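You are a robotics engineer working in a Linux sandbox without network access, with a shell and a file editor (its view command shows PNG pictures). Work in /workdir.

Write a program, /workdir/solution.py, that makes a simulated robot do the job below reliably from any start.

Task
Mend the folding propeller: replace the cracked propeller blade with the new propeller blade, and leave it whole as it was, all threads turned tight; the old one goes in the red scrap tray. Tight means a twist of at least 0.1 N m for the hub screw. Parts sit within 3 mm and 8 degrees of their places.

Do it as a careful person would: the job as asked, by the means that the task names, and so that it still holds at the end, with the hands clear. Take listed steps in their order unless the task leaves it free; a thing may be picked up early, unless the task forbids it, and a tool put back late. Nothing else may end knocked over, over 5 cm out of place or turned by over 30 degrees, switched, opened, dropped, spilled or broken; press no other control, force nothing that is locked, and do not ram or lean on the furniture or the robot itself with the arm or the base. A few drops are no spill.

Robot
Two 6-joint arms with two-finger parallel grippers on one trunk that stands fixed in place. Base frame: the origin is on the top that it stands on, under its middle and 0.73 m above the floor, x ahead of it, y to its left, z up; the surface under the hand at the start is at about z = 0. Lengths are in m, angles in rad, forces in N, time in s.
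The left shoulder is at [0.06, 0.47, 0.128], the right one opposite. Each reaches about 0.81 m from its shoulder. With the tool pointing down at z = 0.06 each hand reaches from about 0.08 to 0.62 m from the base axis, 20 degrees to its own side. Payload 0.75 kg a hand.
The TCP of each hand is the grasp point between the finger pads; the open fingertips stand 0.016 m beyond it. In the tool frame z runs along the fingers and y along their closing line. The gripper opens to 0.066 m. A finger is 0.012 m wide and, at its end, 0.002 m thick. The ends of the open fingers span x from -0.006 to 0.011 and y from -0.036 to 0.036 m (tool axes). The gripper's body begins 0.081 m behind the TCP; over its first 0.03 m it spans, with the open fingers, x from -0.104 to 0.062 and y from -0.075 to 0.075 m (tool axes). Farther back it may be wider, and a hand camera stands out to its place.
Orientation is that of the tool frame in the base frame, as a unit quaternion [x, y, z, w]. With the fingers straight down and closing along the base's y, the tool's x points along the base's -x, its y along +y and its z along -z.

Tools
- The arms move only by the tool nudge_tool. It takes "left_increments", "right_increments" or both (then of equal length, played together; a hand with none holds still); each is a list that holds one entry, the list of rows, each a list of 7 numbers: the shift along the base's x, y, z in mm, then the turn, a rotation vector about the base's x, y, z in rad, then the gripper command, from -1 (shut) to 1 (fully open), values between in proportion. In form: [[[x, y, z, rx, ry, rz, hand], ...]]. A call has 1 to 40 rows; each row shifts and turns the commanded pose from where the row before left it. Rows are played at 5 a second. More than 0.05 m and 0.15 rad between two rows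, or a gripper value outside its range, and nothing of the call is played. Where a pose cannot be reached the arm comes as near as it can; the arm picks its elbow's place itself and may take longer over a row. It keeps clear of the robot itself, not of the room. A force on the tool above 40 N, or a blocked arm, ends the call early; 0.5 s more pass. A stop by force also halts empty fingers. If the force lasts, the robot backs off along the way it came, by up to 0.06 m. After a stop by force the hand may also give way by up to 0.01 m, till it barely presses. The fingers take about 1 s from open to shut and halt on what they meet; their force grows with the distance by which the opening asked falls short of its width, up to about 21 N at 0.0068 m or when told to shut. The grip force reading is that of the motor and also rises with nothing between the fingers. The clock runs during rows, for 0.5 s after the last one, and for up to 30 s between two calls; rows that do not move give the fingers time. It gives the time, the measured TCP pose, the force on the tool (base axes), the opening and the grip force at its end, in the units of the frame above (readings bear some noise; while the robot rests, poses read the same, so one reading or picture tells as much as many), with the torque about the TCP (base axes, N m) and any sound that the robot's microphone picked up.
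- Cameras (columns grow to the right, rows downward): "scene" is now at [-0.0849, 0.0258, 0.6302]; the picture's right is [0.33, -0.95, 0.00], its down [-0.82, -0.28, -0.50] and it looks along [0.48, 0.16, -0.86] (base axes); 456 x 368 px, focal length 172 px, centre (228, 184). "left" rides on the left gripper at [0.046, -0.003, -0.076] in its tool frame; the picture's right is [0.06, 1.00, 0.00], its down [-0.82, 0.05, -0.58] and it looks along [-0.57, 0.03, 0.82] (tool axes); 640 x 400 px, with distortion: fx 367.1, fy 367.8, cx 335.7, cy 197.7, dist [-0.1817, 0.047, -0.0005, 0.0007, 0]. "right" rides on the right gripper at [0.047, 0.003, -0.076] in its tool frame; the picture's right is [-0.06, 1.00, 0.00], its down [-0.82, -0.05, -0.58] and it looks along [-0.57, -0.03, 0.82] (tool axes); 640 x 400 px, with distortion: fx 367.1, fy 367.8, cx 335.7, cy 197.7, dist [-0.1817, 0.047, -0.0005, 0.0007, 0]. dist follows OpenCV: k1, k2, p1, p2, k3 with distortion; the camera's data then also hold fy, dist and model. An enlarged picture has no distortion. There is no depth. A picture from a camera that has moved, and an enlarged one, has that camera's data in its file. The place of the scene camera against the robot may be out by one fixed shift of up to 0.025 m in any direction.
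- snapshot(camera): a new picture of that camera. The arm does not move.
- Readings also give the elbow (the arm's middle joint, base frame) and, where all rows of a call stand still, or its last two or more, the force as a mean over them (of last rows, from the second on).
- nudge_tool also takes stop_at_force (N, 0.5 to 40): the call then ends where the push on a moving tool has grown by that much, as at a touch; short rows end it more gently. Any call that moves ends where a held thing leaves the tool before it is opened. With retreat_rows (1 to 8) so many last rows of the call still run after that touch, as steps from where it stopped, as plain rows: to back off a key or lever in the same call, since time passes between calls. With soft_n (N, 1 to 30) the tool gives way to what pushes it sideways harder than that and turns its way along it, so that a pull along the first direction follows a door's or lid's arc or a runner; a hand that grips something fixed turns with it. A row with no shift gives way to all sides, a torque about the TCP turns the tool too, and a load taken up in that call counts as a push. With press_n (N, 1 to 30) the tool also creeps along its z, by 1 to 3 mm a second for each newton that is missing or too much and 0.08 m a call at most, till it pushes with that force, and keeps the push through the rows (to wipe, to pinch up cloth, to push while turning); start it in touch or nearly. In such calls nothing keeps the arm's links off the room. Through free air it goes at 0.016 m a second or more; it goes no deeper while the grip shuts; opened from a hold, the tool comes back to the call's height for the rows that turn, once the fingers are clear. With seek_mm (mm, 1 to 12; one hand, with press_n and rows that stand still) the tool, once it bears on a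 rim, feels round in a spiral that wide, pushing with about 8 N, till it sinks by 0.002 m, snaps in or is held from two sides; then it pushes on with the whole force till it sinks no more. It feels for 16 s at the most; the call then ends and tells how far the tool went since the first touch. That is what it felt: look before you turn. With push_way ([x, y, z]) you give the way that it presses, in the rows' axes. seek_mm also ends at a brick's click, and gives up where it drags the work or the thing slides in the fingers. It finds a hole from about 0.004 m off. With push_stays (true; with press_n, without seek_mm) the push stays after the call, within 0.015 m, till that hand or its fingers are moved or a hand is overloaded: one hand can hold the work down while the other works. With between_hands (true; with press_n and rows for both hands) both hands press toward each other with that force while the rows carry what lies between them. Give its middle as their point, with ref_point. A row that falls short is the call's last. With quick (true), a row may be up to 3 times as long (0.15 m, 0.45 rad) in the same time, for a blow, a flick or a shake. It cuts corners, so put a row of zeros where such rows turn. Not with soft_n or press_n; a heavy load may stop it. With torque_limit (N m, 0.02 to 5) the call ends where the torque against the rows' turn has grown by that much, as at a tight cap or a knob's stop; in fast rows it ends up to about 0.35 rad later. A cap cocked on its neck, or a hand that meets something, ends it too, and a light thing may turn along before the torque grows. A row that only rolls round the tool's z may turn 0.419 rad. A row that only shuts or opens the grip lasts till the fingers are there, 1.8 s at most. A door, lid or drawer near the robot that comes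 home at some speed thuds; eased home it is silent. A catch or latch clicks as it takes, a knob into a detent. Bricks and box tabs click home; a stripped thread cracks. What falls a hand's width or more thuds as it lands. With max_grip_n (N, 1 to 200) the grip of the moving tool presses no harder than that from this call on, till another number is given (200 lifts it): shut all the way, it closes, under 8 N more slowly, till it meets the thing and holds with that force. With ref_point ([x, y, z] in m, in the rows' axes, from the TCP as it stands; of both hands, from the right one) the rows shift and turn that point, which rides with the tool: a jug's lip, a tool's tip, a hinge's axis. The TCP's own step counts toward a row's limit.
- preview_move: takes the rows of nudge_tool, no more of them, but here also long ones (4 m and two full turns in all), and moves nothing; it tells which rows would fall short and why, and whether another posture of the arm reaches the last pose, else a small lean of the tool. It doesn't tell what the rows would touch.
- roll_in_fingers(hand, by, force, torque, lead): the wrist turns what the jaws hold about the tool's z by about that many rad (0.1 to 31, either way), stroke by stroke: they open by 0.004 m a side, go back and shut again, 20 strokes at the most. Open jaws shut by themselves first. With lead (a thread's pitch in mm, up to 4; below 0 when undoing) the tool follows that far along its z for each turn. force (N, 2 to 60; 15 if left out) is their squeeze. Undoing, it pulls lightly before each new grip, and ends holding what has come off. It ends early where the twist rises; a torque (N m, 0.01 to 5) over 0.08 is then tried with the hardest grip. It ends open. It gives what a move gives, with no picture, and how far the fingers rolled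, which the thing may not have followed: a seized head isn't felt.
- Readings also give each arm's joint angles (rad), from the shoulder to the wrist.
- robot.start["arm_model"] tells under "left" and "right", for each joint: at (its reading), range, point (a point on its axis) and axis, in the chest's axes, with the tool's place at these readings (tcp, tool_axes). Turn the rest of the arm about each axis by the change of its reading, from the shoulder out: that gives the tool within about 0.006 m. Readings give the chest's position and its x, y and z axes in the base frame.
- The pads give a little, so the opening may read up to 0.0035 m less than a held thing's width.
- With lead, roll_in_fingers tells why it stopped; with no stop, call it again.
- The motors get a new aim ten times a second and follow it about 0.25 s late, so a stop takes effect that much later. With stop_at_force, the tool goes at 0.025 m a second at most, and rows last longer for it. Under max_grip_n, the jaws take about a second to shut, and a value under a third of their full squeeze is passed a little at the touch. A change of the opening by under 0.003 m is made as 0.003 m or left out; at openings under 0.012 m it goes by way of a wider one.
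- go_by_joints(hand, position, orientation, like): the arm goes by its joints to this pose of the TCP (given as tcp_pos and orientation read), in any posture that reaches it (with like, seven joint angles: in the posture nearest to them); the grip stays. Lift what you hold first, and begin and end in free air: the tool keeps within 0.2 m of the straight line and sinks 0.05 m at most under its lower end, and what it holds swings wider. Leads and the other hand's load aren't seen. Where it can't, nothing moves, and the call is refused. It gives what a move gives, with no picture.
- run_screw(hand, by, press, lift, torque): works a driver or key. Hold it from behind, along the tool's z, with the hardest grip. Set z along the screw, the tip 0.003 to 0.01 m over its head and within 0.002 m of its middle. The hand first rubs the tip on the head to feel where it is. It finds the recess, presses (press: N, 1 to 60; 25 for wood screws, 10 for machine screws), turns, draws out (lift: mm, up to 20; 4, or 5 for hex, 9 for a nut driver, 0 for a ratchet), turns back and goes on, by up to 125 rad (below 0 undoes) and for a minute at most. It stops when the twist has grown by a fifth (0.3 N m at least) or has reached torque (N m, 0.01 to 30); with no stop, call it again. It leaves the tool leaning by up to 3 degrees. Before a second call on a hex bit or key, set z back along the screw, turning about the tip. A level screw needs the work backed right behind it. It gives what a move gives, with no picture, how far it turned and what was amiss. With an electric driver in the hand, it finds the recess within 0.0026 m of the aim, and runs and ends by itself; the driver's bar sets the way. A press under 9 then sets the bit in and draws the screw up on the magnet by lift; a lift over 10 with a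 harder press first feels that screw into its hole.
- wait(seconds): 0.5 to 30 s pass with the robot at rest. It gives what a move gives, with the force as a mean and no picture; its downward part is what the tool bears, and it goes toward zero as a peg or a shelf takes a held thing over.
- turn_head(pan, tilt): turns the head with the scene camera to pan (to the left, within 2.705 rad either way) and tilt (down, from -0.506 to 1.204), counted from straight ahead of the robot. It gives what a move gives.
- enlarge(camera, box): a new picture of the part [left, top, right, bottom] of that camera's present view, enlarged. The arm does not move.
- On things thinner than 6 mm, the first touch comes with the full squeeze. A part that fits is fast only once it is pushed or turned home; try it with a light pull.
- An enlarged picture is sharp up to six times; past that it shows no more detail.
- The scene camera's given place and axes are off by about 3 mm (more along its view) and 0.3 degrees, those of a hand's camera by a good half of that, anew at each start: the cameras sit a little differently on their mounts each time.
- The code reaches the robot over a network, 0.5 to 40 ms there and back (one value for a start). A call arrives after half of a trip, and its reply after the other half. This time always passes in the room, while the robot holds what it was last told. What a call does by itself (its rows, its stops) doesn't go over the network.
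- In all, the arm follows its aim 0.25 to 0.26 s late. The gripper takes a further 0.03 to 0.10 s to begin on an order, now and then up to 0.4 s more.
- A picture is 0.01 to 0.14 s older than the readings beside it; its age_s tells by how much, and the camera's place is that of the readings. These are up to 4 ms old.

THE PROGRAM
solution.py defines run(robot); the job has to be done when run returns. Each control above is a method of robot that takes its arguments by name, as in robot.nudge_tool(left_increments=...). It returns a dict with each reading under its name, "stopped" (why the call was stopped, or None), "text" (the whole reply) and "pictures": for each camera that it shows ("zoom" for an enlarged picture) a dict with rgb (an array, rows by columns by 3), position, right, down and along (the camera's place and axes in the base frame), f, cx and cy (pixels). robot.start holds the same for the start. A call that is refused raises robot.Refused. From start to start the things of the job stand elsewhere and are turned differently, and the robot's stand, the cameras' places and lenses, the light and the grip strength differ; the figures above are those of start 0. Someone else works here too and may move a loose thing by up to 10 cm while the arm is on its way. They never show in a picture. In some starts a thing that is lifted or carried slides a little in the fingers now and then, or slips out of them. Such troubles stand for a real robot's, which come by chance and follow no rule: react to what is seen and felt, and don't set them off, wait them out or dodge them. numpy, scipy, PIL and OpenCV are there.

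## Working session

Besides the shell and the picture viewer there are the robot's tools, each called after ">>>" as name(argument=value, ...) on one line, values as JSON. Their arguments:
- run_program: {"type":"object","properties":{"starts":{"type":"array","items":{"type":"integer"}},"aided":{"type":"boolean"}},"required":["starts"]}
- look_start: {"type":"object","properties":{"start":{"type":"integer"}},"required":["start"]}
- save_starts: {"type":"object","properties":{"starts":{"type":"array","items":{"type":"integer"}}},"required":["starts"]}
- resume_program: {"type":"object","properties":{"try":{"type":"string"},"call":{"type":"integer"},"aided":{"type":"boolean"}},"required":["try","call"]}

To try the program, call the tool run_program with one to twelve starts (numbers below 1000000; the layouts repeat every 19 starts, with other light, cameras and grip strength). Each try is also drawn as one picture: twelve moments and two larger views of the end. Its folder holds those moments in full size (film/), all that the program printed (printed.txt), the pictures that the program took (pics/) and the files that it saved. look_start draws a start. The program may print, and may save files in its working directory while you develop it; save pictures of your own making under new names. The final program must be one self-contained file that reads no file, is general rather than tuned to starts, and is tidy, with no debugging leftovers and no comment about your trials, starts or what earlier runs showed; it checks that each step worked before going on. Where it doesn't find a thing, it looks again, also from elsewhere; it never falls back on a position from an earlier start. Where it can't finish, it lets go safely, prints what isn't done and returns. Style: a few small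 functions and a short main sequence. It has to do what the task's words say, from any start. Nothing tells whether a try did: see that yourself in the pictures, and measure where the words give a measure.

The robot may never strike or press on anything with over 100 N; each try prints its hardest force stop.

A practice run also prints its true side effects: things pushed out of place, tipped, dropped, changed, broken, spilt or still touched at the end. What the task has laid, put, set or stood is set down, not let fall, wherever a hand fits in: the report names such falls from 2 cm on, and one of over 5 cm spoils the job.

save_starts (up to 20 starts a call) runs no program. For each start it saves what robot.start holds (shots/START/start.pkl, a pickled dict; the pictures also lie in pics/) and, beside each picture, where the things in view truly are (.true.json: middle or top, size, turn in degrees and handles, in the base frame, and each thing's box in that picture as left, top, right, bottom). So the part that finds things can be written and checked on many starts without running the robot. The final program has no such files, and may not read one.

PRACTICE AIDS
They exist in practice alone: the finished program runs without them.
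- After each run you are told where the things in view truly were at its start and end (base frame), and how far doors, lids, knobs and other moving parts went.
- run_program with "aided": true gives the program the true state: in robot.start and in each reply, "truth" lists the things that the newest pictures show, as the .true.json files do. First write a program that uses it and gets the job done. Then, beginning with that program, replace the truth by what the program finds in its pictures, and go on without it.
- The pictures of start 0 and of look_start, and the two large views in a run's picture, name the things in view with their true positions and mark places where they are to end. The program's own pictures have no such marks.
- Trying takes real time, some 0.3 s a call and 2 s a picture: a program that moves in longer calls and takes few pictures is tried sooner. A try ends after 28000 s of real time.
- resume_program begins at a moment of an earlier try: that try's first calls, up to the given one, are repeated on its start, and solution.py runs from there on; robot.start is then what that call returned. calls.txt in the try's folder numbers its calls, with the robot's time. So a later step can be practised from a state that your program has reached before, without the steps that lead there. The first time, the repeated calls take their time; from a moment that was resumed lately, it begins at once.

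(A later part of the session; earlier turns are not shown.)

```bash
cd /workdir && cat core.py | head -330
```

```text
"""Mend the folding propeller.  Lengths are in mm, angles in rad, poses are 4 x 4 matrices."""
from copy import copy
from functools import cached_property
from itertools import product

import cv2
import numpy as np
from numpy.linalg import inv, norm, solve
from scipy.linalg import block_diag
from scipy.ndimage import map_coordinates, maximum_filter1d
from scipy.spatial.transform import Rotation


class Failure(Exception):
    """A step did not work and cannot be retried."""


class Mishap(Failure):
    """A step did not work, but may when tried again."""


# ---------------------------------------------------------------- geometry

def pose(place=(0, 0, 0), turn=(0, 0, 0)):
    T = np.eye(4)
    T[:3, :3] = Rotation.from_rotvec(turn).as_matrix()
    T[:3, 3] = place
    return T


def frame(place, axes):
    return pose(place, Rotation.from_matrix(np.transpose(axes)).as_rotvec())


def flat(x, y, z=0, yaw=0):
    return pose((x, y, z), (0, 0, yaw))


def down(x, y, z, yaw=0, pitch=0):
    """A tool pose with the fingers down; the camera looks along the yaw."""
    return flat(x, y, z, yaw) @ pose(turn=(0, np.pi + pitch, 0))


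def above(T, height):
    return flat(0, 0, height) @ T


def apply(T, points):
    return np.asarray(points, float) @ T[:3, :3].T + T[:3, 3]


def minus(A, B):
    """The shift and the turn, in base axes, that take B to A."""
    return np.r_[A[:3, 3] - B[:3, 3], Rotation.from_matrix(A[:3, :3] @ B[:3, :3].T).as_rotvec()]


def plus(T, step):
    moved = pose(turn=step[3:]) @ T
    moved[:3, 3] = T[:3, 3] + step[:3]
    return moved


def yaw_of(T):
    return np.arctan2(T[1, 0], T[0, 0])


def wrap(angle):
    return (angle + np.pi) % (2 * np.pi) - np.pi


def adjoint(T):
    """Turns small motions in T's own axes into twists about the base origin."""
    R = T[:3, :3]
    return np.block([[R, np.cross(T[:3, 3], R.T).T], [np.zeros((3, 3)), R]])


def lathe(profile, x=0, y=0, n=48):
    angle = np.arange(n) * 2 * np.pi / n
    return np.vstack([np.c_[x + r * np.cos(angle), y + r * np.sin(angle), np.full(n, z)] for r, z in profile])


def grid(xs, ys, zs):
    return np.array([(x, y, z) for x in xs for y in ys for z in zs], float)


# ---------------------------------------------------------------- what is known of poses

class Belief:
    """One Kalman filter over the errors of the arms, the cameras and the things."""

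    def __init__(self):
        self.cov = np.zeros((0, 0))
        self.members = []

    def enrol(self, member, sigma):
        member.slot = np.arange(len(sigma)) + len(self.cov)
        self.cov = block_diag(self.cov, np.diag(np.square(sigma)))
        self.members.append(member)

    def fade(self, slot, keep, sigma):
        self.cov[slot] *= keep
        self.cov[:, slot] *= keep
        self.cov[slot, slot] += np.square(sigma)

    def correct(self, step):
        for member in self.members:
            member.correct(step[member.slot])


class Body:
    """A rigid thing whose uncertain pose rides on a parent: the table, an arm or another body."""

    def __init__(self, belief, name='', outlines=(), marks=(), seat=None, grip=None, hints=()):
        self.belief, self.name, self.outlines, self.marks, self.hints = belief, name, outlines, marks, hints
        self.seat, self.grip, self.parent, self.local, self.found = seat, grip, None, pose(), False
        belief.enrol(self, np.zeros(6))

    def put(self, local, sigma, parent=None):
        self.parent, self.local, self.found = parent, local, True
        self.belief.fade(self.slot, 0, sigma)

    def correct(self, step):
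        self.local = self.local @ pose(step[:3], step[3:])

    @property
    def pose(self):
        return self.parent.pose @ self.local if self.parent else self.local

    def twists(self):
        G = self.parent.twists() if self.parent else np.zeros((6, len(self.belief.cov)))
        G[:, self.slot] = adjoint(self.pose)
        return G


def lying(shift, turn):
    """The uncertainty of a thing that rests on a level surface."""
    return shift, shift, .3, .002, .002, turn


# ---------------------------------------------------------------- pictures

MAT_COLOUR = np.array([.285, .385, .33])
EDGE_CHANNELS = dict(light=(1, 1, 1), dark=(-1, -1, -1), any=(1, 1, 1), orange=(.7, 0, -4),
                     red=(2, -2, 0), blue=(0, -4, 4), not_blue=(0, 4, -4), solid=(5, -6, 1), slate=(8, -4, -4))


def white_balance(rgb):
    """Channel gains that give the green mat its usual colour."""
    pixels = rgb.reshape(-1, 3) + 1.
    mat = np.median(pixels[(pixels[:, 1] > 1.12 * pixels[:, 0]) & (pixels[:, 1] > pixels[:, 2])], axis=0)
    return MAT_COLOUR * mat.sum() / mat


class View:
    """A picture and the camera body that took it."""

    def __init__(self, picture, eye, gains):
        self.eye, self.dist = eye, picture.get('dist')
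        self.focal = np.array([picture['f'], picture.get('fy', picture['f'])])
        self.centre = np.array([picture['cx'], picture['cy']]) - .5
        self.image = cv2.GaussianBlur((picture['rgb'] * gains).astype(np.float32), (0, 0), .7)
        self.size = np.array(self.image.shape[1::-1])
        self.clear = np.zeros(self.image.shape[:2], np.uint8)
        self.clear[2:-2, 2:-2] = 1

    def without(self, hulls):
        """The same view with the parts behind these hulls left out."""
        view = copy(self)
        view.clear = self.clear.copy()
        for hull in hulls:
            cv2.fillPoly(view.clear, [self.pixels(self.rim(hull)[0], 1.3).astype(np.int32)], 0)
        return view

    def pixels(self, P, limit=2.):
        """Pixels of points that are given in the camera's axes."""
        x = P[..., :2] / np.maximum(P[..., 2:], 1)
        if self.dist is not None:
            k1, k2, p1, p2, _ = self.dist
            a, b = x[..., :1], x[..., 1:]
            r2 = np.minimum(a * a + b * b, limit ** 2)
            skew = np.concatenate([2 * p1 * a * b + p2 * (r2 + 2 * a * a), p1 * (r2 + 2 * b * b) + 2 * p2 * a * b], -1)
            x = x * (1 + k1 * r2 + k2 * r2 * r2) + skew
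        return x * self.focal + self.centre

    def project(self, points):
        return self.pixels(apply(inv(self.eye.pose), points))

    def shows(self, u):
        return map_coordinates(self.clear, [u[..., 1], u[..., 0]], order=0) > 0

    def rim(self, hull, step=5):
        """Points along the silhouette of a convex hull, and its tangents, in the camera's axes."""
        P = apply(inv(self.eye.pose), hull)
        P[:, 2] = np.maximum(P[:, 2], 5)
        u = (P[:, :2] / P[:, 2:] * self.focal).astype(np.float32)
        ring = cv2.convexHull(u, returnPoints=False).ravel()
        length = norm(u[np.roll(ring, -1)] - u[ring], axis=1) + 1e-6
        ends = np.cumsum(length)
        count = int(np.clip(ends[-1] / step, 12, 400))
        along = (np.arange(count) + .5) * ends[-1] / count
        i = np.searchsorted(ends, along)
        A, B, w = P[ring[i]], P[np.roll(ring, -1)[i]], ((ends[i] - along) / length[i])[:, None]
        w = w / A[:, 2:] / (w / A[:, 2:] + (1 - w) / B[:, 2:])
        return A * w + B * (1 - w), B - A

    def outline(self, hull):
        """The visible silhouette: its points in space, their pixels and their outward normals."""
        P, tangent = self.rim(hull)
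        u = self.pixels(P)
        t = self.pixels(P + 1e-4 * tangent) - u
        t /= norm(t, axis=1, keepdims=True) + 1e-12
        seen = self.shows(u)
        return apply(self.eye.pose, P[seen]), u[seen], np.c_[t[:, 1], -t[:, 0]][seen]

    @cached_property
    def channels(self):
        level = cv2.blur(self.image.sum(2), (41, 41)) + 60
        return {name: self.image @ np.float32(mix) / level for name, mix in EDGE_CHANNELS.items()}

    @cached_property
    def colours(self):
        """How much each pixel looks like each colour, from 0 to 1."""
        level = self.image.sum(2)
        r, g, b = np.moveaxis(self.image, 2, 0) / (level + 15)
        mat = np.clip(np.minimum((g - r - .03) / .04, (g - b) / .025), .01, 1)
        slate = np.clip((.06 - np.hypot(g - r, b - g - .01)) / .025, 0, 1)
        grey = np.clip((.07 - np.abs(r - g)) / .03, 0, 1)
        orange = np.minimum((r - g - .06) / .08, (g - b - .04) / .05)
        tone = level * cv2.blur(mat, (101, 101)) / cv2.blur(level * mat + .01, (101, 101))
        mid_tone = np.clip(np.minimum((tone - .42) / .1, (1.4 - tone) / .2), 0, 1)
        raw = dict(mat=mat, slate=slate, mid_tone=mid_tone, not_slate=1 - slate * (1 + mid_tone) / 2,
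                   orange=orange, not_orange=1 - orange, red=np.minimum((r - g - .12) / .1, (.13 - g + b) / .05),
                   blue=(b - g - .02) / .04, grey=grey, white=np.minimum((tone - 1.05) / .15, grey),
                   ground=np.maximum(mat, .8 * grey),
                   rather_warm=np.maximum((r - b - .04) / .06, .7), rather_pale=np.maximum((.13 - r + b) / .06, .7))
        return {name: np.clip(value, 0, 1) for name, value in raw.items()}

    def chart(self, colour, xs, ys, z):
        """A map of one colour on a level plane; what is hidden counts as half."""
        u = self.project(np.dstack([*np.meshgrid(xs, ys, indexing='ij'), np.full((len(xs), len(ys)), z)]))
        value = map_coordinates(self.colours[colour], [u[..., 1], u[..., 0]], order=1)
        return np.where(self.shows(u), value, .5).astype(np.float32)

    def circles(self, centres, radii, n):
        """The log of the brightness at n points of level circles round each centre."""
        u = self.project(np.reshape(centres, (-1, 1, 3)) + lathe([(r, 0) for r in radii], n=n))
        level = map_coordinates(self.image.sum(2), [u[..., 1], u[..., 0]], order=1, mode='nearest')
        return np.log(level + 30).reshape(-1, len(radii), n)

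    def edges(self, channel, u, normal, reach):
        """The strongest fitting edge along each normal, and whether there is one."""
        s = np.arange(-reach - 1, reach + 1.01, .5)
        line = u[:, None] + s[:, None] * normal[:, None]
        profile = map_coordinates(self.channels[channel], [line[..., 1], line[..., 0]], order=1, mode='nearest')
        drop, s = (profile[:, :-4] - profile[:, 4:]) * self.shows(line[:, 2:-2]), s[2:-2]
        if channel == 'any':
            drop = np.abs(drop)
        k = np.clip((drop * (1 - .4 * (s / reach) ** 2)).argmax(1), 1, len(s) - 2)
        a, b, c = (drop[np.arange(len(u)), k + i] for i in (-1, 0, 1))
        offset = s[k] + .5 * np.clip(.5 * (a - c) / np.minimum(a - 2 * b + c, -1e-9), -1, 1)
        return offset, (b > .04) & (np.abs(s[k]) < reach - .6)

    def best_shift(self, outlines, radius):
        """The shift in pixels at which the outlines lie best on the picture's edges."""
        step = max(1, radius // 30)
        shifts = np.arange(-radius, radius + 1, step)
        score = np.zeros((len(shifts), len(shifts)))
        for channel in {channel for _, channel in outlines}:
            slope = np.array(np.gradient(cv2.GaussianBlur(self.channels[channel], (0, 0), .7 * step + .3)))
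            slope *= self.clear / (norm(slope, axis=0) + .02 / step)
            gy, gx = np.pad(slope, ((0, 0), (radius, radius), (radius, radius)))
            for hull in (hull for hull, name in outlines if name == channel):
                _, u, normal = self.outline(hull)
                for (x, y), (nx, ny) in zip(np.round(u).astype(int), normal):
                    window = np.s_[y:y + 2 * radius + 1:step, x:x + 2 * radius + 1:step]
                    drop = -gx[window] * nx - gy[window] * ny
                    score += (drop if channel == 'any' else np.maximum(drop, 0)) ** 4
        row, column = np.unravel_index(score.argmax(), score.shape)
        return np.array([shifts[column], shifts[row]])


def placed(body, outlines):
    return [(apply(body.pose, hull), channel) for hull, channel in outlines]


def pixel_slopes(view, points):
    """How the pixels of points move with a twist about the base origin: n x 2 x 6."""
    u = view.project(points)
    slope = np.stack([(view.project(points + 1e-3 * axis) - u) / 1e-3 for axis in np.eye(3)], -1)
    return np.concatenate([slope, np.cross(points[:, None], slope)], -1)


def fit(view, body, outlines=None, least=.4):
    """Corrects the belief so that the body's outlines match the picture; tells whether they do."""
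    belief, outlines = body.belief, outlines or body.outlines
    total, share = np.zeros(len(belief.cov)), 0
    middle = apply(body.pose, [np.vstack([hull for hull, _ in outlines]).mean(0)])
    slope = pixel_slopes(view, middle)[0] @ (body.twists() - view.eye.twists())
    radius = int(min(3 * np.sqrt(np.diag(slope @ belief.cov @ slope.T).max()) + 4, 110))
    shift = view.best_shift(placed(body, outlines), radius)
    pixel = max(.6, .25 * view.focal[0] / norm(middle - view.eye.pose[:3, 3]))
    for reach in [r for r in (20, 14, 9) if r < radius / 3] + [max(r, 2 + pixel) for r in (6, 4, 3, 2.5)]:
        found, count = [], 0
        for hull, channel in placed(body, outlines):
            points, u, normal = view.outline(hull)
            offset, good = view.edges(channel, u + shift, normal, reach)
            found.append(np.c_[points, normal, offset + normal @ shift][good])
            count += len(u)
        found = np.vstack(found)
        if len(found) < 8:
            share = 0
            break
        A = np.einsum('ni,nij->nj', found[:, 3:5], pixel_slopes(view, found[:, :3]))
        G = body.twists() - view.eye.twists()
        spread, wanted = G @ belief.cov @ G.T, found[:, 5] + A @ G @ total
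        miss, shift = found[:, 5] - found[:, 3:5] @ shift, np.zeros(2)
        for scale in np.geomspace(reach, max(reach / 6, .6, pixel / 2), 8):
            weight = (1 + (miss / scale) ** 2) ** -2 / pixel ** 2 * min(.5, 30 / len(found))
            info = A.T @ (A * weight[:, None])
            gain = belief.cov @ G.T @ inv(np.eye(6) + info @ spread)
            step = gain @ A.T @ (weight * wanted)
            miss = wanted - A @ G @ step
        belief.correct(step - total)
        total, share = step, np.sum(np.abs(miss) < .4 + pixel) / count
    if share >= least:
        belief.cov -= gain @ info @ G @ belief.cov
        belief.cov = (belief.cov + belief.cov.T) / 2
    else:
        belief.correct(-total)
    return share >= least
```

```bash
cd /workdir && cat core.py | tail -n +331
```

```text
def find(view, marks, centre, radius, yaws=np.arange(-np.pi, np.pi, .035), cell=2):
    """Searches a square of the table for a thing's colour marks; gives the best pose and its score."""
    margin = int(max(norm(points[:, :2], axis=1).max() for points, _ in marks) / cell) + 1
    side = 2 * int(radius / cell) + 1
    offsets = (np.arange(side + 2 * margin) - margin - side // 2) * cell
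    xs, ys = centre[0] + offsets, centre[1] + offsets
    charts = [view.chart(colour, xs, ys, points[0, 2]) for points, colour in marks]
    best = (0, 0, 0, 0)
    for yaw in yaws:
        score = 1
        for chart, (points, _) in zip(charts, marks):
            cells = np.round(apply(flat(0, 0, 0, yaw), points)[:, :2] / cell).astype(int) + margin
            score = score * sum(chart[i:i + side, j:j + side] for i, j in cells) / len(cells)
        i, j = np.unravel_index(score.argmax(), score.shape)
        best = max(best, (score[i, j], xs[i + margin], ys[j + margin], yaw))
    return flat(best[1], best[2], 0, best[3]), best[0]


def camera_pose(picture):
    return frame(1000 * np.array(picture['position']), [picture[k] for k in ('right', 'down', 'along')])


def zoom_box(view, point, width):
    """The part of a full view that spans so many mm around a point."""
    half = width / 2 * view.focal[0] / norm(point - view.eye.pose[:3, 3]) * view.size / view.size[0]
    half = half * np.clip(half[0], view.size[0] / 12, view.size[0] / 2) / half[0]
    middle = np.clip(view.project(point), half, view.size - half)
    return [int(a) for a in np.r_[middle - half, middle + half]]


class Head:
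    """The scene camera."""

    def __init__(self, robot, belief):
        self.robot, self.eye = robot, Body(belief)
        robot.turn_head(pan=0, tilt=.95)
        picture = self.robot.snapshot(camera='scene')['pictures']['scene']
        self.eye.put(camera_pose(picture), (14, 14, 14, .006, .006, .006))
        self.gains = white_balance(picture['rgb'])
        self.wide = View(picture, self.eye, self.gains)

    def look(self, point, width):
        picture = self.robot.enlarge(camera='scene', box=zoom_box(self.wide, point, width))['pictures']['zoom']
        return View(picture, self.eye, self.gains)


# ---------------------------------------------------------------- arms

JOINTS = [0, 1, 3, 4, 5, 6]
SAG, FRICTION_BAND = np.array([[0, -10, -8, 0, 2, 0], [1.8, 12, 9, 2.6, 3, 2]]) / 1000
JITTER = np.array([.7, 1.5, 1.5, 1, 1, 1]) / 1000
OFFSET_SIGMA = np.array([.035, .025, .025, .04, .05, .04])
FLEX_SIGMA = np.array([2, 3, 3, 4, 5, 4]) / 1000
FULL_OPEN = 66
JOINT_MARGIN = np.array([.02, .1, .2, .1, .08, .05])
STRAIGHT_ELBOW, STRAIGHT_WRIST, WRIST = .45, .25, np.array([0, 0, -200, 1])


def finger(gap, side, length, margin=0):
    """The hull of one finger, in the tool's axes, from its tip back by so many mm."""
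    return np.vstack([grid((-1.3 - .3 * back - margin, 9 + .185 * back + margin),
                           side * (gap / 2 + np.array([.07 * back - margin, 1.6 + .4 * back + margin])),
                           [16 - back]) for back in (0, length)])


class Arm:
    """One arm.  q is what the motors read and offset what lies between q and the links.

    A joint rests where its aim is q + sag, and moves once the aim is a friction band beyond that.
    """

    def __init__(self, robot, belief, side):
        self.robot, self.belief, self.side = robot, belief, side
        model, chest = robot.start['arm_model'][side], np.array(robot.start['chest position'])
        self.zero, self.limits = np.array(model['at'])[JOINTS], np.array(model['range'])[JOINTS]
        self.pivots = 1000 * (np.array(model['point'])[JOINTS] + chest)
        self.axes = np.array([axis / norm(axis) for axis in np.array(model['axis'])[JOINTS]])
        self.tool = frame(1000 * (model['tcp'] + chest), model['tool_axes'])
        self.error, self.sag, self.band, self.opening, self.heard = np.zeros(12), SAG, FRICTION_BAND, FULL_OPEN, ''
        belief.enrol(self, np.r_[OFFSET_SIGMA, FLEX_SIGMA])
        self.take(robot.start)
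        self.aim, self.q_seen, self.lost = self.q + self.sag, self.q, True
        picture = robot.start['pictures'][side]
        self.eye, self.gains = Body(belief), white_balance(picture['rgb'])
        self.eye.put(inv(self.pose) @ camera_pose(picture), np.zeros(6), self)
        self.wide = View(picture, self.eye, self.gains)
        self.limits[2, 0], self.limits[4, 0] = STRAIGHT_ELBOW, STRAIGHT_WRIST
        self.limit_swing()

    def limit_swing(self):
        """Finds how far the shoulder may swing toward the trunk."""
        free, blocked = self.q[0], 2.
        for _ in range(8):
            swing = (free + blocked) / 2
            rows = self.rows([np.r_[angle, self.q[1:]] for angle in np.linspace(self.q[0], swing, 6)], [FULL_OPEN] * 6)
            if 'every row is in reach' in self.robot.preview_move(**{self.side + '_increments': [rows]}):
                free = swing
            else:
                blocked = swing
        self.limits[0, 1] = free

    def forward(self, q):
        """The tool pose at these joint angles, and each joint's twist."""
        T, twists = np.eye(4), []
        for pivot, axis, angle in zip(self.pivots, self.axes, q - self.zero):
            way = T[:3, :3] @ axis
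            twists.append(np.r_[np.cross(apply(T, pivot), way), way])
            T = T @ pose(pivot, axis * angle) @ pose(-pivot)
        return T @ self.tool, np.transpose(twists)

    def jacobian(self, q, point=(0, 0, 0)):
        T, J = self.forward(q)
        T = T @ pose(point)
        return T, np.vstack([J[:3] + np.cross(J[3:].T, T[:3, 3]).T, J[3:]])

    def inverse(self, T, q):
        scale = np.repeat([.001, 1], 3)
        for _ in range(40):
            now, J = self.jacobian(q)
            miss, J = minus(T, now) * scale, J * scale[:, None]
            if norm(miss) < 1e-6:
                break
            step = solve(J.T @ J + 1e-5 * np.eye(6), J.T @ miss)
            q = q + step / max(1, np.abs(step).max() / .3)
        return q

    def correct(self, step):
        self.error = self.error + step

    @property
    def offset(self):
        return self.error[:6] + self.error[6:]

    @property
    def pose(self):
        return self.forward(self.q + self.offset)[0]

    def twists(self):
        G = np.zeros((6, len(self.belief.cov)))
        G[:, self.slot] = np.tile(self.forward(self.q + self.offset)[1], 2)
        return G

    def take(self, reply):
        self.reply, self.q = reply, np.array(reply[self.side + '_joint angles'])[JOINTS]
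        self.gap, self.heard = 1000 * reply[self.side + '_finger_gap'], self.heard + str(reply.get('heard') or '')
        return reply

    def look(self, point=None, width=None, past_fingers=True):
        """A picture of the hand's camera, enlarged round a point if one is given."""
        self.take(self.robot.wait(seconds=.5))
        if point is None:
            picture = self.robot.snapshot(camera=self.side)['pictures'][self.side]
        else:
            picture = self.robot.enlarge(camera=self.side, box=zoom_box(self.wide, point, width))['pictures']['zoom']
        keep = np.exp(-norm((self.q - self.q_seen) * [1, 1, 1, 1, 1, .3]) / .5 - .02)
        self.belief.fade(self.slot[6:], keep, FLEX_SIGMA * np.sqrt(1 - keep ** 2))
        self.error[6:] *= keep
        self.q_seen = self.q
        fingers = [apply(self.pose, finger(self.gap, side, 72, .7)) for side in (-1, 1) if past_fingers]
        return View(picture, self.eye, self.gains).without(fingers)

    def rows(self, aims, openings):
        poses = [self.forward(aim)[0] for aim in [self.aim, *aims]]
        return [[*map(float, minus(B, A)), float(np.clip(2 * opening / FULL_OPEN - 1, -1, 1))]
                for A, B, opening in zip(poses, poses[1:], openings)]

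    def send(self, aims, openings=None, **options):
        """Plays a list of joint aims; gives the reason of an early stop, if any."""
        openings = openings or [self.opening] * len(aims)
        for i in range(0, len(aims), 40):
            rows = self.rows(aims[i:i + 40], openings[i:i + 40])
            reply = self.take(self.robot.nudge_tool(**{self.side + '_increments': [rows]}, **options))
            stop = reply['stopped'] or next((key for key in reply if 'out of reach' in key), None)
            self.aim, self.opening = aims[i:i + 40][-1], openings[i:i + 40][-1]
            if stop:
                self.aim, self.lost = self.q + self.sag, True
                return stop
        return None

    def sync(self):
        """Sets the aim by the joints, in free air, after which it is known exactly."""
        self.aim, self.lost = self.q + self.sag, False
        T = self.forward(self.aim)[0]
        self.take(self.robot.go_by_joints(hand=self.side, position=list(T[:3, 3] / 1000),
                                          orientation=list(Rotation.from_matrix(T[:3, :3]).as_quat()),
                                          like=list(np.insert(self.aim, 2, 0))))

    def solve(self, T, q):
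        return self.inverse(T, q + self.offset) - self.offset

    def plan(self, *path, margin=1.):
        """The joint angles at the end of a path of poses, or None where it is not in easy reach."""
        q, room = self.solve(path[0], np.array([.9, .2, 1.4, 0, 1.4, 0])), margin * JOINT_MARGIN
        q[5] = wrap(q[5])
        for T in path:
            q = self.solve(T, q)
            within = np.all((q > self.limits[:, 0] + room) & (q < self.limits[:, 1] - room))
            if not within or norm(minus(T, self.forward(q + self.offset)[0])) > .01:
                return None
        return q

    def may_reach(self, poses):
        """A quick first check of many poses, by the place of the wrist."""
        x, y, z = ((poses @ WRIST)[:, :3] - self.pivots[1]).T
        swing = np.arctan2(y, x) * self.axes[0, 2] - self.offset[0]
        distance = norm([x, y, z], axis=0)
        return (swing < self.limits[0, 1] - JOINT_MARGIN[0]) & (distance > 230) & (distance < 580)

    def play(self, qs, free=True):
        """Runs through joint angles and rests at the last; moves in free air teach the sag and the friction."""
        start, way, aims = self.q, np.zeros(6), []
        for before, q in zip([start, *qs], qs):
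            way = np.clip(way + (q - before) / .0006, -1, 1)
            aims.append(q + self.sag + way * self.band)
        jump = minus(self.forward(aims[0])[0], self.forward(self.aim)[0])
        lead_in = np.linspace(self.aim, aims[0], 2 * int(max(norm(jump[:3]) / 45, norm(jump[3:]) / .14)) + 2)[1:-1]
        stop = self.send([*lead_in, *aims, aims[-1], qs[-1] + self.sag])
        if free and not self.lost:
            miss = np.clip(qs[-1] - self.q, -.015, .015) * (np.abs(way) == 1) * [.4, .8, .8, .4, .4, .4]
            local = np.exp(-norm((self.q - start)[:3]) / .2) / 2
            self.sag = self.sag + miss * (1 - local)
            self.band = np.clip(self.band + miss * way * local, .3 * FRICTION_BAND, 2 * FRICTION_BAND)
        return stop

    def line(self, T, step):
        A, qs = self.pose, [self.q]
        way = minus(T, A)
        count = int(np.ceil(max(norm(way[:3]) / step, norm(way[3:]) / .1, 1)))
        for share in np.arange(1, count + 1) / count:
            qs.append(self.solve(plus(A, way * share), qs[-1]))
        return qs[1:]

    def go(self, T, step=25):
        return self.play(self.line(T, step))

    def press(self, T, step=2):
        """Goes toward a pose that may lie beyond what the hand touches: each mm beyond makes about 0.75 N."""
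        return self.play(self.line(T, step), free=False)

    def wiggle(self, size=3):
        """Circles the aim, which frees the joints from their friction and lets a part slide off a chamfer."""
        T = self.pose
        steps = [self.solve(flat(size * np.cos(a), size * np.sin(a)) @ T, self.q) - self.q for a in np.arange(8) * np.pi / 2]
        self.send([self.aim + step + np.sign(step) * self.band * .7 for step in steps] + [self.aim])

    def swing(self, T, step=30):
        """Goes to a pose in free air, at an even height and within the joints' limits."""
        q, height = self.plan(T, margin=.3), self.pose[2, 3]
        if q is None:
            raise Failure(f'the {self.side} arm cannot reach {T[:3, 3].round()}')
        poses = [self.forward(between)[0] for between in np.linspace(self.q, q, 9)]
        ways = np.array([minus(B, A) for A, B in zip(poses, poses[1:])])
        count = int(8 * max(norm(ways[:, :3], axis=1).max() / step, norm(ways[:, 3:], axis=1).max() / .11)) + 1
        qs = []
        for between, z in zip(np.linspace(self.q, q, count + 1), np.linspace(height, T[2, 3], count + 1)):
            there = self.forward(between + self.offset)[0]
            qs.append(self.solve(above(there, max(z - there[2, 3], 0)), between))
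        stop = self.play(qs[1:])
        if stop or np.abs(self.q - q).max() > .06:
            raise Mishap(f'the {self.side} arm was held up on its way: {stop}')

    def trim(self, T, slack=1., point=(0, 0, 0), tries=3):
        """Closes in on a pose, each time with the few joints that do so best; tells whether it got there."""
        weight = 1 / (slack * np.array([.4, .4, 1.3, .015, .015, .007]))
        subsets = [[j for j in range(6) if bits >> j & 1] for bits in range(1, 64)]
        for attempt in range(tries + 1):
            now, J = self.jacobian(self.q + self.offset, point)
            miss, J = minus(T @ pose(point), now) * weight, J * weight[:, None]
            if norm(miss) < 1.3 or attempt == tries or norm(miss[:3] / weight[:3]) > 15:
                return norm(miss) < 3
            options = []
            for use in subsets:
                step = np.zeros(6)
                step[use] = solve(J[:, use].T @ J[:, use] + np.eye(len(use)) / .03 ** 2, J[:, use].T @ miss)
                cost = norm(miss - J @ step) ** 2 + norm(step / .03) ** 2 + norm((J * JITTER)[:, use]) ** 2
                options.append((cost, tuple(step)))
            self.play([self.q + min(options)[1]])

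    def roll(self, *moves, rate=.14, **options):
        """Turns the last joint alone through pairs of angle and opening."""
        aims, openings = [self.aim], []
        for angle, opening in moves:
            count = max(1, int(np.ceil(abs(angle) / rate)))
            aims += [aims[-1] + np.eye(6)[5] * angle * i / count for i in range(1, count + 1)]
            openings += [opening] * count
        return self.send(aims[1:], openings, **options)

    def jaws(self, opening, **options):
        self.send([self.aim], [opening], **options)
        return self.gap
```

```bash
cd /workdir && cat models.py
```

```text
# ---------------------------------------------------------------- the things: convex hulls, each with its kind of edge

def aerofoil(profile):
    return np.vstack([grid([x], (-half, half), [z]) for x, half, z in profile])


def moved(T, outlines):
    return [(apply(T, hull), channel) for hull, channel in outlines]


def toned(outlines, channel):
    return [(hull, channel) for hull, _ in outlines]


BASE = [(grid((-30, 30), (-180, 180), (0, 6)), 'blue')] + [
    (lathe([(4.3, 8.4)], x, y), 'light') for x in (-19.5, 19.5) for y in (-110, 110)]
MOTOR = [(lathe([(32.5, 52), (32.5, 60.5), (31, 62)]), 'solid')]
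RING = lathe([(11.4, 0), (12, .6), (12, 9.4), (11.4, 10)])
BARE_HUB = MOTOR + [(lathe([(3, 62), (3, 97), (1.9, 99)]), 'dark'), (RING + (0, 18, 62), 'dark')]
FORK = [(grid((13 * side, 17.5 * side), (-164, -152), (62, 70.5)), 'any') for side in (-1, 1)]
CAP = [(lathe([(26.7, 0), (26.7, 7.3), (14, 25), (11.4, 31.2), (6.5, 34.3), (2, 36)]), 'orange')]
PLATE = [(lathe([(27, 0), (27, 3.3), (26.3, 4)]), 'any'), (lathe([(7.5, 4), (7.5, 15.5)]), 'any')]
SCREW = [(lathe([(5.25, 0), (5.25, 2.7), (4.4, 4)]), 'any')]
BLOCK = [(grid((-35, 35), (-15, 15), [7]), 'light')]
TRAY = [(grid((-115, 115), (-37.5, 37.5), (0, 22)), 'red')]
BLADE = [(RING, 'any'), (lathe([(5.2, 10)]), 'any'),
         (aerofoil([(33, 12.2, 3.5), (43, 15.2, 3.5), (58, 16.5, 3), (76, 16.3, 3), (104, 14.2, 2.5), (125, 12.2, 2),
                    (150, 8.6, 2), (162, 5.9, 1.5), (168, 1.5, 1.5)]), 'any')]
LOOSE_BLADE = toned(BLADE[::2], 'slate') + BLADE[1:2]

CAP_SEAT, PLATE_SEAT, BLADE_SEAT = flat(0, 0, 75), flat(0, 0, 72, np.pi / 2), flat(0, -18, 62, -np.pi / 2)
BLOCK_CORNERS = [flat(29.5 * a, 9.5 * b, 7, turn - a * b * np.pi / 4) for a, b, turn in product((-1, 1), (-1, 1), (0, np.pi))]
UPRIGHTS = [lathe([(32.5, 6), (32.5, 35), (32.5, 62), (3, 99)], n=12)] + [
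    grid((-17, 0, 17), (152 * side, 164 * side), (6, 40, 72)) for side in (-1, 1)]
BLADE_BOX = grid(np.r_[0:169:21], (-17, 17), (0, 10))

# Points of a thing and round it, with the colour that each group shows.
JIG_MARKS = [(grid((-24, -18), np.r_[-150:-59:15, 60:151:15], [6]), 'blue'), (lathe([(10, 88), (20, 88)], n=8), 'orange'),
             (grid([-42], np.r_[-170:171:20], [0]), 'mat')]
TRAY_MARKS = [(grid(np.r_[-108:109:18], (-28, 0, 28), [15]), 'red'), (grid((-130, 130), (-20, 0, 20), [15]), 'mat')]
BLOCK_MARKS = [(grid(np.r_[-30:31:10], (-9, 9), [7]), 'white'),
               (np.vstack([grid(np.r_[-30:31:15], (-24, 24), [4]), grid((-44, 44), (-10, 0, 10), [4])]), 'mat')]
CAP_MARKS = [(lathe([(r, z)], n=12), colour) for r, z, colour in ((10, 20, 'orange'), (20, 10, 'orange'), (42, 0, 'not_orange'))]
PLATE_MARKS = [(lathe([(r, 4)], n=12), 'grey') for r in (10, 22)] + [(arc, 'ground') for arc in np.split(lathe([(34, 2)], n=16), 4)]
BLADE_MARKS = [(lathe([(8.5, 10)], n=10), 'slate'),
               (np.vstack([grid(np.r_[18:131:14], [0], [4]), grid((60, 80, 100), (-10, 10), [4])]), 'slate')] + [
    (np.array([(-22, 6, 4), (22, 16, 4), (150, 18, 4), (178, 4, 4), *grid(np.r_[0:141:20], [24], [4])]) * (1, side, 1), 'not_slate')
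    for side in (-1, 1)]
SCRAP_MARKS = [(BLADE_MARKS[1][0] + (0, 0, 4), 'grey'), (grid(np.r_[0:161:20], (-26, 26), [8]), 'red')]
NEW_HINTS, OLD_HINTS = [[(BLADE_MARKS[1][0], 'mid_tone'), (grid((146, 152, 158), (-3, 3), [3]), tip)]
                        for tip in ('rather_warm', 'rather_pale')]
```

```bash
cd /workdir && sed -n 1,400p job.py
```

```text
# ---------------------------------------------------------------- the bench

SAFE_Z = 155
PARKED = dict(left=down(300, 330, 220, -.5), right=down(300, -330, 220, .5))
TABLE_MIDDLE = np.array([250, -30, 0])
HAND_BODY = grid((-104, 62), (-75, 75), [-81])


class Grip:
    """The tool's pose on a thing, the thing's width there, and the lift that takes it off its peg."""

    def __init__(self, place, width, lift=25):
        self.pose, self.width, self.lift = place, width, lift


class Screw:
    """A hub screw: its x on the plate, the turns that it is out from its seat and the angle of its cross."""

    def __init__(self, x):
        self.x, self.out, self.angle, self.likeness = x, 0., None, 1.


def blade_grip(x, height, width, yaw, pitch):
    return Grip(down(x, 0, height + 6 * abs(np.sin(pitch)), yaw, pitch) @ pose((0, 0, -16)), width)


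BLADE_GRIPS = [blade_grip(0, 3, 24, flip + skew, pitch)
               for pitch in (0, .25, -.25, .45, -.45) for skew in (0, .35, -.35) for flip in (0, np.pi)]
EDGE_GRIPS = [blade_grip(104, -2.5, 28, flip, pitch) for pitch in (0, .25, .45, -.25, .6, -.45) for flip in (0, np.pi)]
CAP_GRIP, PLATE_GRIP, RING_GRIP = Grip(down(0, 0, 33), 28, 45), Grip(down(1.5, 0, 22), 15, 40), BLADE_GRIPS[0]


class Bench:
    """The robot's parts and the things of the job."""

    def __init__(self, robot):
        self.robot, self.belief = robot, Belief()
        self.arms = self.left, self.right = [Arm(robot, self.belief, side) for side in ('left', 'right')]
        self.head = Head(robot, self.belief)
        self.jig = Body(self.belief, 'propeller jig', BASE + moved(CAP_SEAT, CAP), JIG_MARKS)
        self.tray = Body(self.belief, 'scrap tray', TRAY, TRAY_MARKS)
        self.block = Body(self.belief, 'screw block', BLOCK, BLOCK_MARKS)
        self.cap = Body(self.belief, 'spinner cap', CAP, CAP_MARKS, CAP_SEAT, CAP_GRIP)
        self.plate = Body(self.belief, 'hub plate', PLATE, PLATE_MARKS, PLATE_SEAT, PLATE_GRIP)
        self.new = Body(self.belief, 'new blade', BLADE, BLADE_MARKS, BLADE_SEAT, hints=NEW_HINTS)
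        self.old = Body(self.belief, 'cracked blade', BLADE, BLADE_MARKS, BLADE_SEAT, hints=OLD_HINTS)
        self.parts, self.screws = [self.cap, self.plate, self.old, self.new], [Screw(-18), Screw(18)]
        for thing in (self.jig, self.tray, self.new):
            thing.local = pose(TABLE_MIDDLE)

    def uprights(self):
        """What stands up from the jig's base, as convex hulls; nothing before the jig has been found."""
        seats = [flat(0, 0, 0, np.pi) @ BLADE_SEAT] + [BLADE_SEAT] * (self.jig in (self.old.parent, self.new.parent))
        hulls = UPRIGHTS + [apply(seat, BLADE_BOX) for seat in seats]
        return [apply(self.jig.pose, hull) for hull in hulls if self.jig.found]

    def holder(self, thing):
        return thing.parent if thing.parent in self.arms and thing.parent.gap > 4 else None


def overhead(T):
    return above(T, max(SAFE_Z - T[2, 3], 0))


def rise(arm):
    if arm.pose[2, 3] < SAFE_Z - 15:
        arm.go(overhead(arm.pose))
    if arm.lost:
        arm.sync()


def travel(arm, T):
    """Takes the hand over everything on the bench to above a pose."""
    rise(arm)
    arm.swing(overhead(T))


def park(*arms):
    for arm in arms:
        if norm(minus(arm.pose, PARKED[arm.side])[:3]) > 40:
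            travel(arm, PARKED[arm.side])


# ---------------------------------------------------------------- finding things

def calibrate_fingers(arm):
    """Finds where the camera sits relative to the fingertips, by each finger and then by both."""
    fingers = Body(arm.belief, 'fingers', [(finger(arm.gap, side, 50), 'dark') for side in (-1, 1)])
    fingers.put(pose(), np.zeros(6), arm)
    arm.eye.put(arm.eye.local, (2, 2, 3, .003, .003, .003), arm)
    view = arm.look(apply(arm.pose, (2, 0, 14)), 105, past_fingers=False)
    for outline in fingers.outlines:
        fit(view, fingers, [outline], .5)
    if not fit(view, fingers, least=.7):
        raise Mishap(f'the {arm.side} fingers do not show clearly')


def screw_rise(bench, screw):
    """How far a screw's head stands above the plate."""
    plate = bench.plate
    return np.clip(screw.out if plate.parent is bench.jig else 0 if plate.parent else 7 - plate.pose[2, 3], 0, 7)


def outlines_of(bench, thing):
    """The edges by which a thing is known where it is now."""
    if thing is bench.plate:
        return PLATE + [moved(pose((screw.x, 0, 4 + screw_rise(bench, screw))), SCREW)[0] for screw in bench.screws]
    return LOOSE_BLADE if thing.outlines is BLADE and not thing.parent else thing.outlines


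def colour_share(view, points, colour):
    """The share of these points, as far as they show, that have a colour."""
    u = view.project(points)
    u = u[view.shows(u)]
    return map_coordinates(view.colours[colour], [u[:, 1], u[:, 0]], order=1).mean() if len(u) > 2 else 1


def agreement(view, thing):
    """How well the worst group of a thing's colour marks matches a picture."""
    print('  agree', thing.name, np.round([colour_share(view, apply(thing.pose, points), colour) for points, colour in thing.marks], 2))  #D
    return min(colour_share(view, apply(thing.pose, points), colour) for points, colour in thing.marks)


def sight(bench, arm, thing, point=None, width=None, least=.25):
    """Measures a thing by a hand's camera; tells whether it is there, as far as the camera can see."""
    view = arm.look(point, width)
    if not width and sum(len(view.outline(hull)[1]) for hull, _ in placed(thing, thing.outlines)) < 30:
        return True
    return fit(view, thing, outlines_of(bench, thing), least) and (bool(thing.parent) or agreement(view, thing) > .5)


def table_view(bench):
    return bench.head.look(TABLE_MIDDLE, 900).without(bench.uprights())


def overview(bench):
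    park(*bench.arms)
    return table_view(bench)


def views_round(bench, point):
    """Pictures of the table near a point: by the head, then by each hand from several sides."""
    yield overview(bench)
    for arm in bench.arms[::-1]:
        for yaw in (0, 1.2, -1.2, 2.4, -2.4):
            T = flat(*point[:2], 0, yaw) @ down(-40, 0, 220)
            if arm.plan(T) is not None and not any(arm is thing.parent for thing in bench.parts):
                arm.opening = FULL_OPEN
                travel(arm, T)
                yield arm.look().without(bench.uprights())
        park(arm)
    yield overview(bench)


def propped(view, part):
    """Whether a loose part may rest on something else than the bare mat."""
    return colour_share(view, apply(part.pose, np.vstack([p for p, _ in part.marks[2:]])), 'mat') < .92


def locate(bench, thing, view, radius):
    """Searches a picture for a thing that lies on the mat or on something low; tells whether it is there."""
    twins = [apply(blade.pose, BLADE_BOX) for blade in (bench.old, bench.new) if blade.found and blade is not thing]
    round_part = dict(yaws=[yaw_of(thing.pose)]) if thing in (bench.cap, bench.plate) else {}
    place, score = find(view.without(twins * (thing.outlines is BLADE)), [*thing.marks, *thing.hints], thing.pose[:2, 3], radius, **round_part)
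    print('locate', thing.name, '%.2f' % score, pr(minus(place, np.eye(4)))); save(view, name='locate', pts=apply(place, np.vstack([p for p, _ in thing.marks])))  #D
    if score > .55:
        thing.put(place, lying(10, .06))
        if thing.seat is not None and propped(view, thing):
            print('propped')  #D
            thing.put(above(place, 5), (10, 10, 7, .06, .08, .06))
        close = bench.head.look(place[:3, 3], 400).without(bench.uprights() * (thing is not bench.jig))
        fit(close, thing, PLATE if thing is bench.plate else outlines_of(bench, thing), .25)
    return score > .55


def on_seat(bench, part):
    """Whether a part that was last over its seat sits on it."""
    seat = bench.jig.pose @ part.seat
    if norm((part.pose - seat)[:2, 3]) > 20:
        return False
    part.put(part.seat, (1.5, 1.5, 4, .08, .08, .1), bench.jig)
    travel(bench.right, seat @ (part.grip or RING_GRIP).pose)
    return fit(bench.right.look(*(() if part.outlines is BLADE else (seat[:3, 3], 110))), part, least=.4)


def search(bench, thing):
    """Finds a thing on its seat or on the table, round where it last was."""
    radius = 170 if thing.found and thing.outlines is not BLADE else 370
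    if thing.parent and on_seat(bench, thing):
        return
    if not any(locate(bench, thing, view, radius) for view in views_round(bench, thing.pose[:3, 3])):
        raise Failure(f'the {thing.name} was not found')


def head_likeness(view, centres):
    """How much each point is like the middle of a screw's top, whose face ends in two circular edges."""
    level = view.circles(centres, (2.7, 4.1, 3, 4.4), 64)
    across, middle = level[:, 2:] - level[:, :2], level[:, 2:] + level[:, :2]
    along = .45 * (np.roll(middle, 1, 2) - np.roll(middle, -1, 2))
    return (across ** 2 / (across ** 2 + along ** 2 + .04 ** 2)).mean((1, 2))


def orient_plate(bench):
    """Finds by its screws how the plate is turned."""
    plate, arm = bench.plate, bench.right
    travel(arm, down(*plate.pose[:2, 3], SAFE_Z, yaw_of(plate.pose)) @ pose((30, 0, 0)))
    view = arm.look(apply(plate.pose, (0, 0, 8)), 80)
    fit(view, plate, least=.2)
    tops = lathe([(r, 7.7 + screw_rise(bench, bench.screws[0])) for r in np.arange(16.5, 19.6, .3)], n=360)
    likeness = head_likeness(view, apply(plate.pose, tops))
    likeness = maximum_filter1d(likeness.reshape(-1, 360).max(0), 7, mode='wrap').reshape(2, 180).min(0)
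    turn = wrap(2 * np.radians(likeness.argmax())) / 2
    print('orient %.0f %.2f' % (np.degrees(turn), likeness.max()))  #D
    if likeness.max() < .35:
        raise Failure('the screws are no longer in the hub plate')
    if not can_take(bench, arm, (plate.pose @ flat(0, 0, 0, turn))[None], PLATE_GRIP):
        turn += np.pi
    plate.put(plate.local @ flat(0, 0, 0, turn), (1, 1, .5, .003, .003, .05), plate.parent)


def crack_contrast(bench, blade):
    """How much thin bright lines stand out on a blade."""
    view = bench.head.look(apply(blade, (90, 0, 0)), 200)
    ridges = cv2.morphologyEx(view.channels['light'], cv2.MORPH_TOPHAT, np.ones((9, 9)))
    u = view.project(apply(blade, grid(np.r_[60:125], np.r_[-8:9], [4])))
    return np.percentile(map_coordinates(ridges, [u[:, 1], u[:, 0]], order=1), 96)


def survey(bench, jig):
    """Finds the jig, with the cracked blade on its -y side, and the loose things; measures the arms against the jig."""
    for arm in bench.arms:
        calibrate_fingers(arm)
    for thing in (jig, bench.tray, bench.new):
        search(bench, thing)
    cracks = [crack_contrast(bench, jig.pose @ flat(0, 0, 0, turn) @ BLADE_SEAT) for turn in (0, np.pi)]
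    print('cracks', np.round(cracks, 2))  #D
    if cracks[1] > cracks[0]:
        jig.put(jig.pose @ flat(0, 0, 0, np.pi), lying(15, .02))
    hub = jig.pose[:2, 3]
    for arm, places in ((bench.left, [(230, 130), (300, 170)]), (bench.right, hub - [(90, 110), (45, 0), (30, 60)])):
        for place in places:
            travel(arm, down(*place, 165, np.arctan2(*(hub - place)[::-1])))
            fit(arm.look(), jig, least=.25)
        park(arm)
    bench.cap.put(CAP_SEAT, np.zeros(6), jig)
    bench.plate.put(PLATE_SEAT, (.1, .1, .1, 0, 0, .01), jig)
    bench.old.put(BLADE_SEAT, (.4, .4, .2, .003, .003, .015), jig)


# ---------------------------------------------------------------- choosing places and grips

def clearance(bench, cell=4):
    """A function that tells how far points of the table now are from anything that is not bare mat."""
    xs, ys = np.arange(-100, 600, cell), np.arange(-520, 520, cell)
    bare = cv2.medianBlur((overview(bench).chart('mat', xs, ys, 0) > .55).astype(np.uint8), 3)
    room = cv2.distanceTransform(np.pad(bare, 1), cv2.DIST_L2, 5)[1:-1, 1:-1] * cell
    return lambda p: map_coordinates(room, [(p[..., 0] - xs[0]) / cell, (p[..., 1] - ys[0]) / cell], order=1)


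def hand_hits(T, points):
    x, y, z = apply(inv(T), points).T
    body = (z < -75) & (x > -110) & (x < 70) & (np.abs(y) < 82)
    camera = (z < -55) & (x > 15) & (x < 75) & (np.abs(y) < 30)
    fingers = (z < 16) & (np.abs(x - 3) < 17 - .3 * z) & (np.abs(y) < 32 - .4 * z)
    return np.any(body | camera | fingers)


def workable(bench, arm, places, grip, margin=1.):
    """Those places of a thing at which the arm can come down with this grip."""
    uprights = np.vstack(bench.uprights())
    for place in places[arm.may_reach(places @ grip.pose)]:
        T = place @ grip.pose
        clear = place[2, 3] > 50 or not hand_hits(T, uprights)
        if clear and arm.plan(T, margin=margin) is not None and arm.plan(overhead(T), T, margin=.5) is not None:
            yield place


def can_take(bench, arm, places, grip, margin=1.):
    return next(workable(bench, arm, places, grip, margin), None) is not None


def parking_spots(bench, part):
    """Bare places for a round part, the best first: in easy reach of the right arm, out of the way of the blades."""
    room, spots = clearance(bench), grid(np.arange(100, 560, 10), np.arange(-480, -130, 10), [0])
    reach = norm(spots[:, :2] - bench.right.pivots[0, :2], axis=1)
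    merit = (np.minimum(room(spots), 60) - .04 * np.abs(reach - 380)) * (reach > 280)
    for other, distance in ((bench.jig, 150), (bench.cap, 100)):
        merit[norm(spots - other.pose[:3, 3] * [1, 1, 0], axis=1) < distance] = 0
    yaw = yaw_of(bench.jig.pose @ part.seat)
    return np.reshape([flat(*spots[i], yaw) for i in np.argsort(-merit) if merit[i] > 30], (-1, 4, 4))


def block_corners(bench):
    """Places for the plate on the screw block, with the hand clear of what stands behind it.

    There the screws hang beside the block; on the mat they stand on their tips and may topple.
    """
    block, arm, lookout = bench.block, bench.right, down(*apply(bench.jig.pose, (60, -90, SAFE_Z)))
    if not bench.holder(bench.plate) and arm.plan(lookout) is not None:
        arm.opening = FULL_OPEN
        travel(arm, lookout)
        view = arm.look().without(bench.uprights())
        block.local = bench.jig.pose
        block.found = locate(bench, block, view, 220) and fit(view, block, least=.3)
    if not block.found:
        return np.zeros((0, 4, 4))
    room, lines = clearance(bench), [grid(np.r_[0:600:4], [block.pose[1, 3] + y], [0]) for y in (-80, 0, 80)]
    mat_end = min(line[room(line) > 0, 0].max(initial=0) for line in lines)
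    depth = lambda corner: apply(corner @ PLATE_GRIP.pose, HAND_BODY)[:, 0].max()
    corners = sorted((block.pose @ corner for corner in BLOCK_CORNERS), key=depth)
    print('mat end', mat_end, [int(depth(corner)) for corner in corners])  #D
    return np.reshape([corner for corner in corners
                       if depth(corner) < mat_end + 55 and norm((corner - bench.cap.pose)[:2, 3]) > 62], (-1, 4, 4))


def relay_spots(bench):
    """Bare places for a blade, the best first."""
    room, turns = clearance(bench), np.array([flat(0, 0, 0, yaw) for yaw in np.radians(np.arange(-180, 180, 15))])
    spots = np.concatenate([pose(place) @ turns for place in grid(np.r_[140:420:8], np.r_[-240:140:16], [0])])
    axis = np.stack([spots[:, :3, 3] + x * spots[:, :3, 0] for x in range(0, 169, 21)])
    margin = (room(axis) - np.c_[[22, 14, 16, 16, 16, 16, 14, 10, 4]]).min(0)
    merit = np.minimum(margin, 25) - .15 * norm(axis[0] - (235, 0, 0), axis=1)
    return spots[[i for i in np.argsort(-merit) if margin[i] > 8]]


def tray_spots(bench):
    return np.array([bench.tray.pose @ flat(0, 0, 4, turn) @ pose((-78, 0, 0)) for turn in (0, np.pi)])


def ways_to_take(bench, thing, margin):
    """The arms and grips by which a thing can be had."""
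    if bench.holder(thing):
        return [(thing.parent, thing.grip)]
    grips = [thing.grip] if thing.outlines is not BLADE else [RING_GRIP] if thing.parent else BLADE_GRIPS
    return ((arm, grip) for grip in grips for arm in bench.arms if can_take(bench, arm, thing.pose[None], grip, margin))


# ---------------------------------------------------------------- taking, putting down, fitting

def check_hold(bench, thing):
    if not bench.holder(thing):
        raise Mishap(f'the {thing.name} has left the fingers')


def approach(bench, arm, thing, grip):
    """Goes down to a thing while watching it, until the open fingers stand round it."""
    hand = lambda height=0: above(thing.pose @ grip.pose, height)
    park(*(other for other in bench.arms if other is not arm))
    arm.opening = FULL_OPEN
    travel(arm, hand())
    for height, width in ((None, None), (55, None), (22, 95)):
        if height:
            arm.opening = grip.width + (12 if width else 30)
            arm.go(hand(height))
        if not thing.parent:
            bench.belief.fade(thing.slot, 1, np.multiply(lying(3, .03), [1, 1, 0, 0, 0, 1]))
        if not sight(bench, arm, thing, apply(hand(), (0, 0, 12)) if width else None, width):
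            raise Mishap(f'the {thing.name} is not where it was')
    arm.go(hand(6), 8)
    arm.trim(hand(5), 1.5, tries=2)
    arm.press(hand())


def take(bench, arm, thing, grip):
    """Grips a thing and lifts it."""
    if bench.holder(thing):
        return
    approach(bench, arm, thing, grip)
    hand = lambda: thing.pose @ grip.pose
    if abs(arm.pose[2, 3] - hand()[2, 3]) > 1.2:
        arm.trim(hand(), 1, tries=1)
    show(arm, 'at', hand())  #D
    if not -4 < arm.jaws(0) - grip.width < 2:
        show(arm, 'missed', hand())  #D
        arm.jaws(grip.width + 12)
        raise Mishap(f'the fingers missed the {thing.name}')
    show(arm, 'shut', hand())  #D
    home, local = (thing.local, lying(1, .02), thing.parent), inv(arm.pose) @ thing.pose
    local[1, 3] -= apply(local @ grip.pose, (0, 0, 0))[1]
    thing.put(local, (1, .4, 1, .01, .02, .03), arm)
    thing.grip, top = grip, above(arm.pose, grip.lift)
    arm.go(top, 4)
    show(arm, 'up', top)  #D
    check_hold(bench, thing)
    if arm.pose[2, 3] < top[2, 3] - grip.lift / 2:
        arm.press(arm.pose)
        arm.jaws(grip.width + 12)
        thing.put(*home)
        raise Mishap(f'the {thing.name} does not come free')


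def examine(bench, thing):
    """Measures how a thing sits in the fingers; it may have slid."""
    check_hold(bench, thing)
    arm = thing.parent
    thing.put(thing.local, (2, .4, 2, .008, .04, .04), arm)
    views = [(None, None)] * (thing.outlines is BLADE) + [(apply(arm.pose, (0, 0, 12)), 95)]
    for point, width in views:
```

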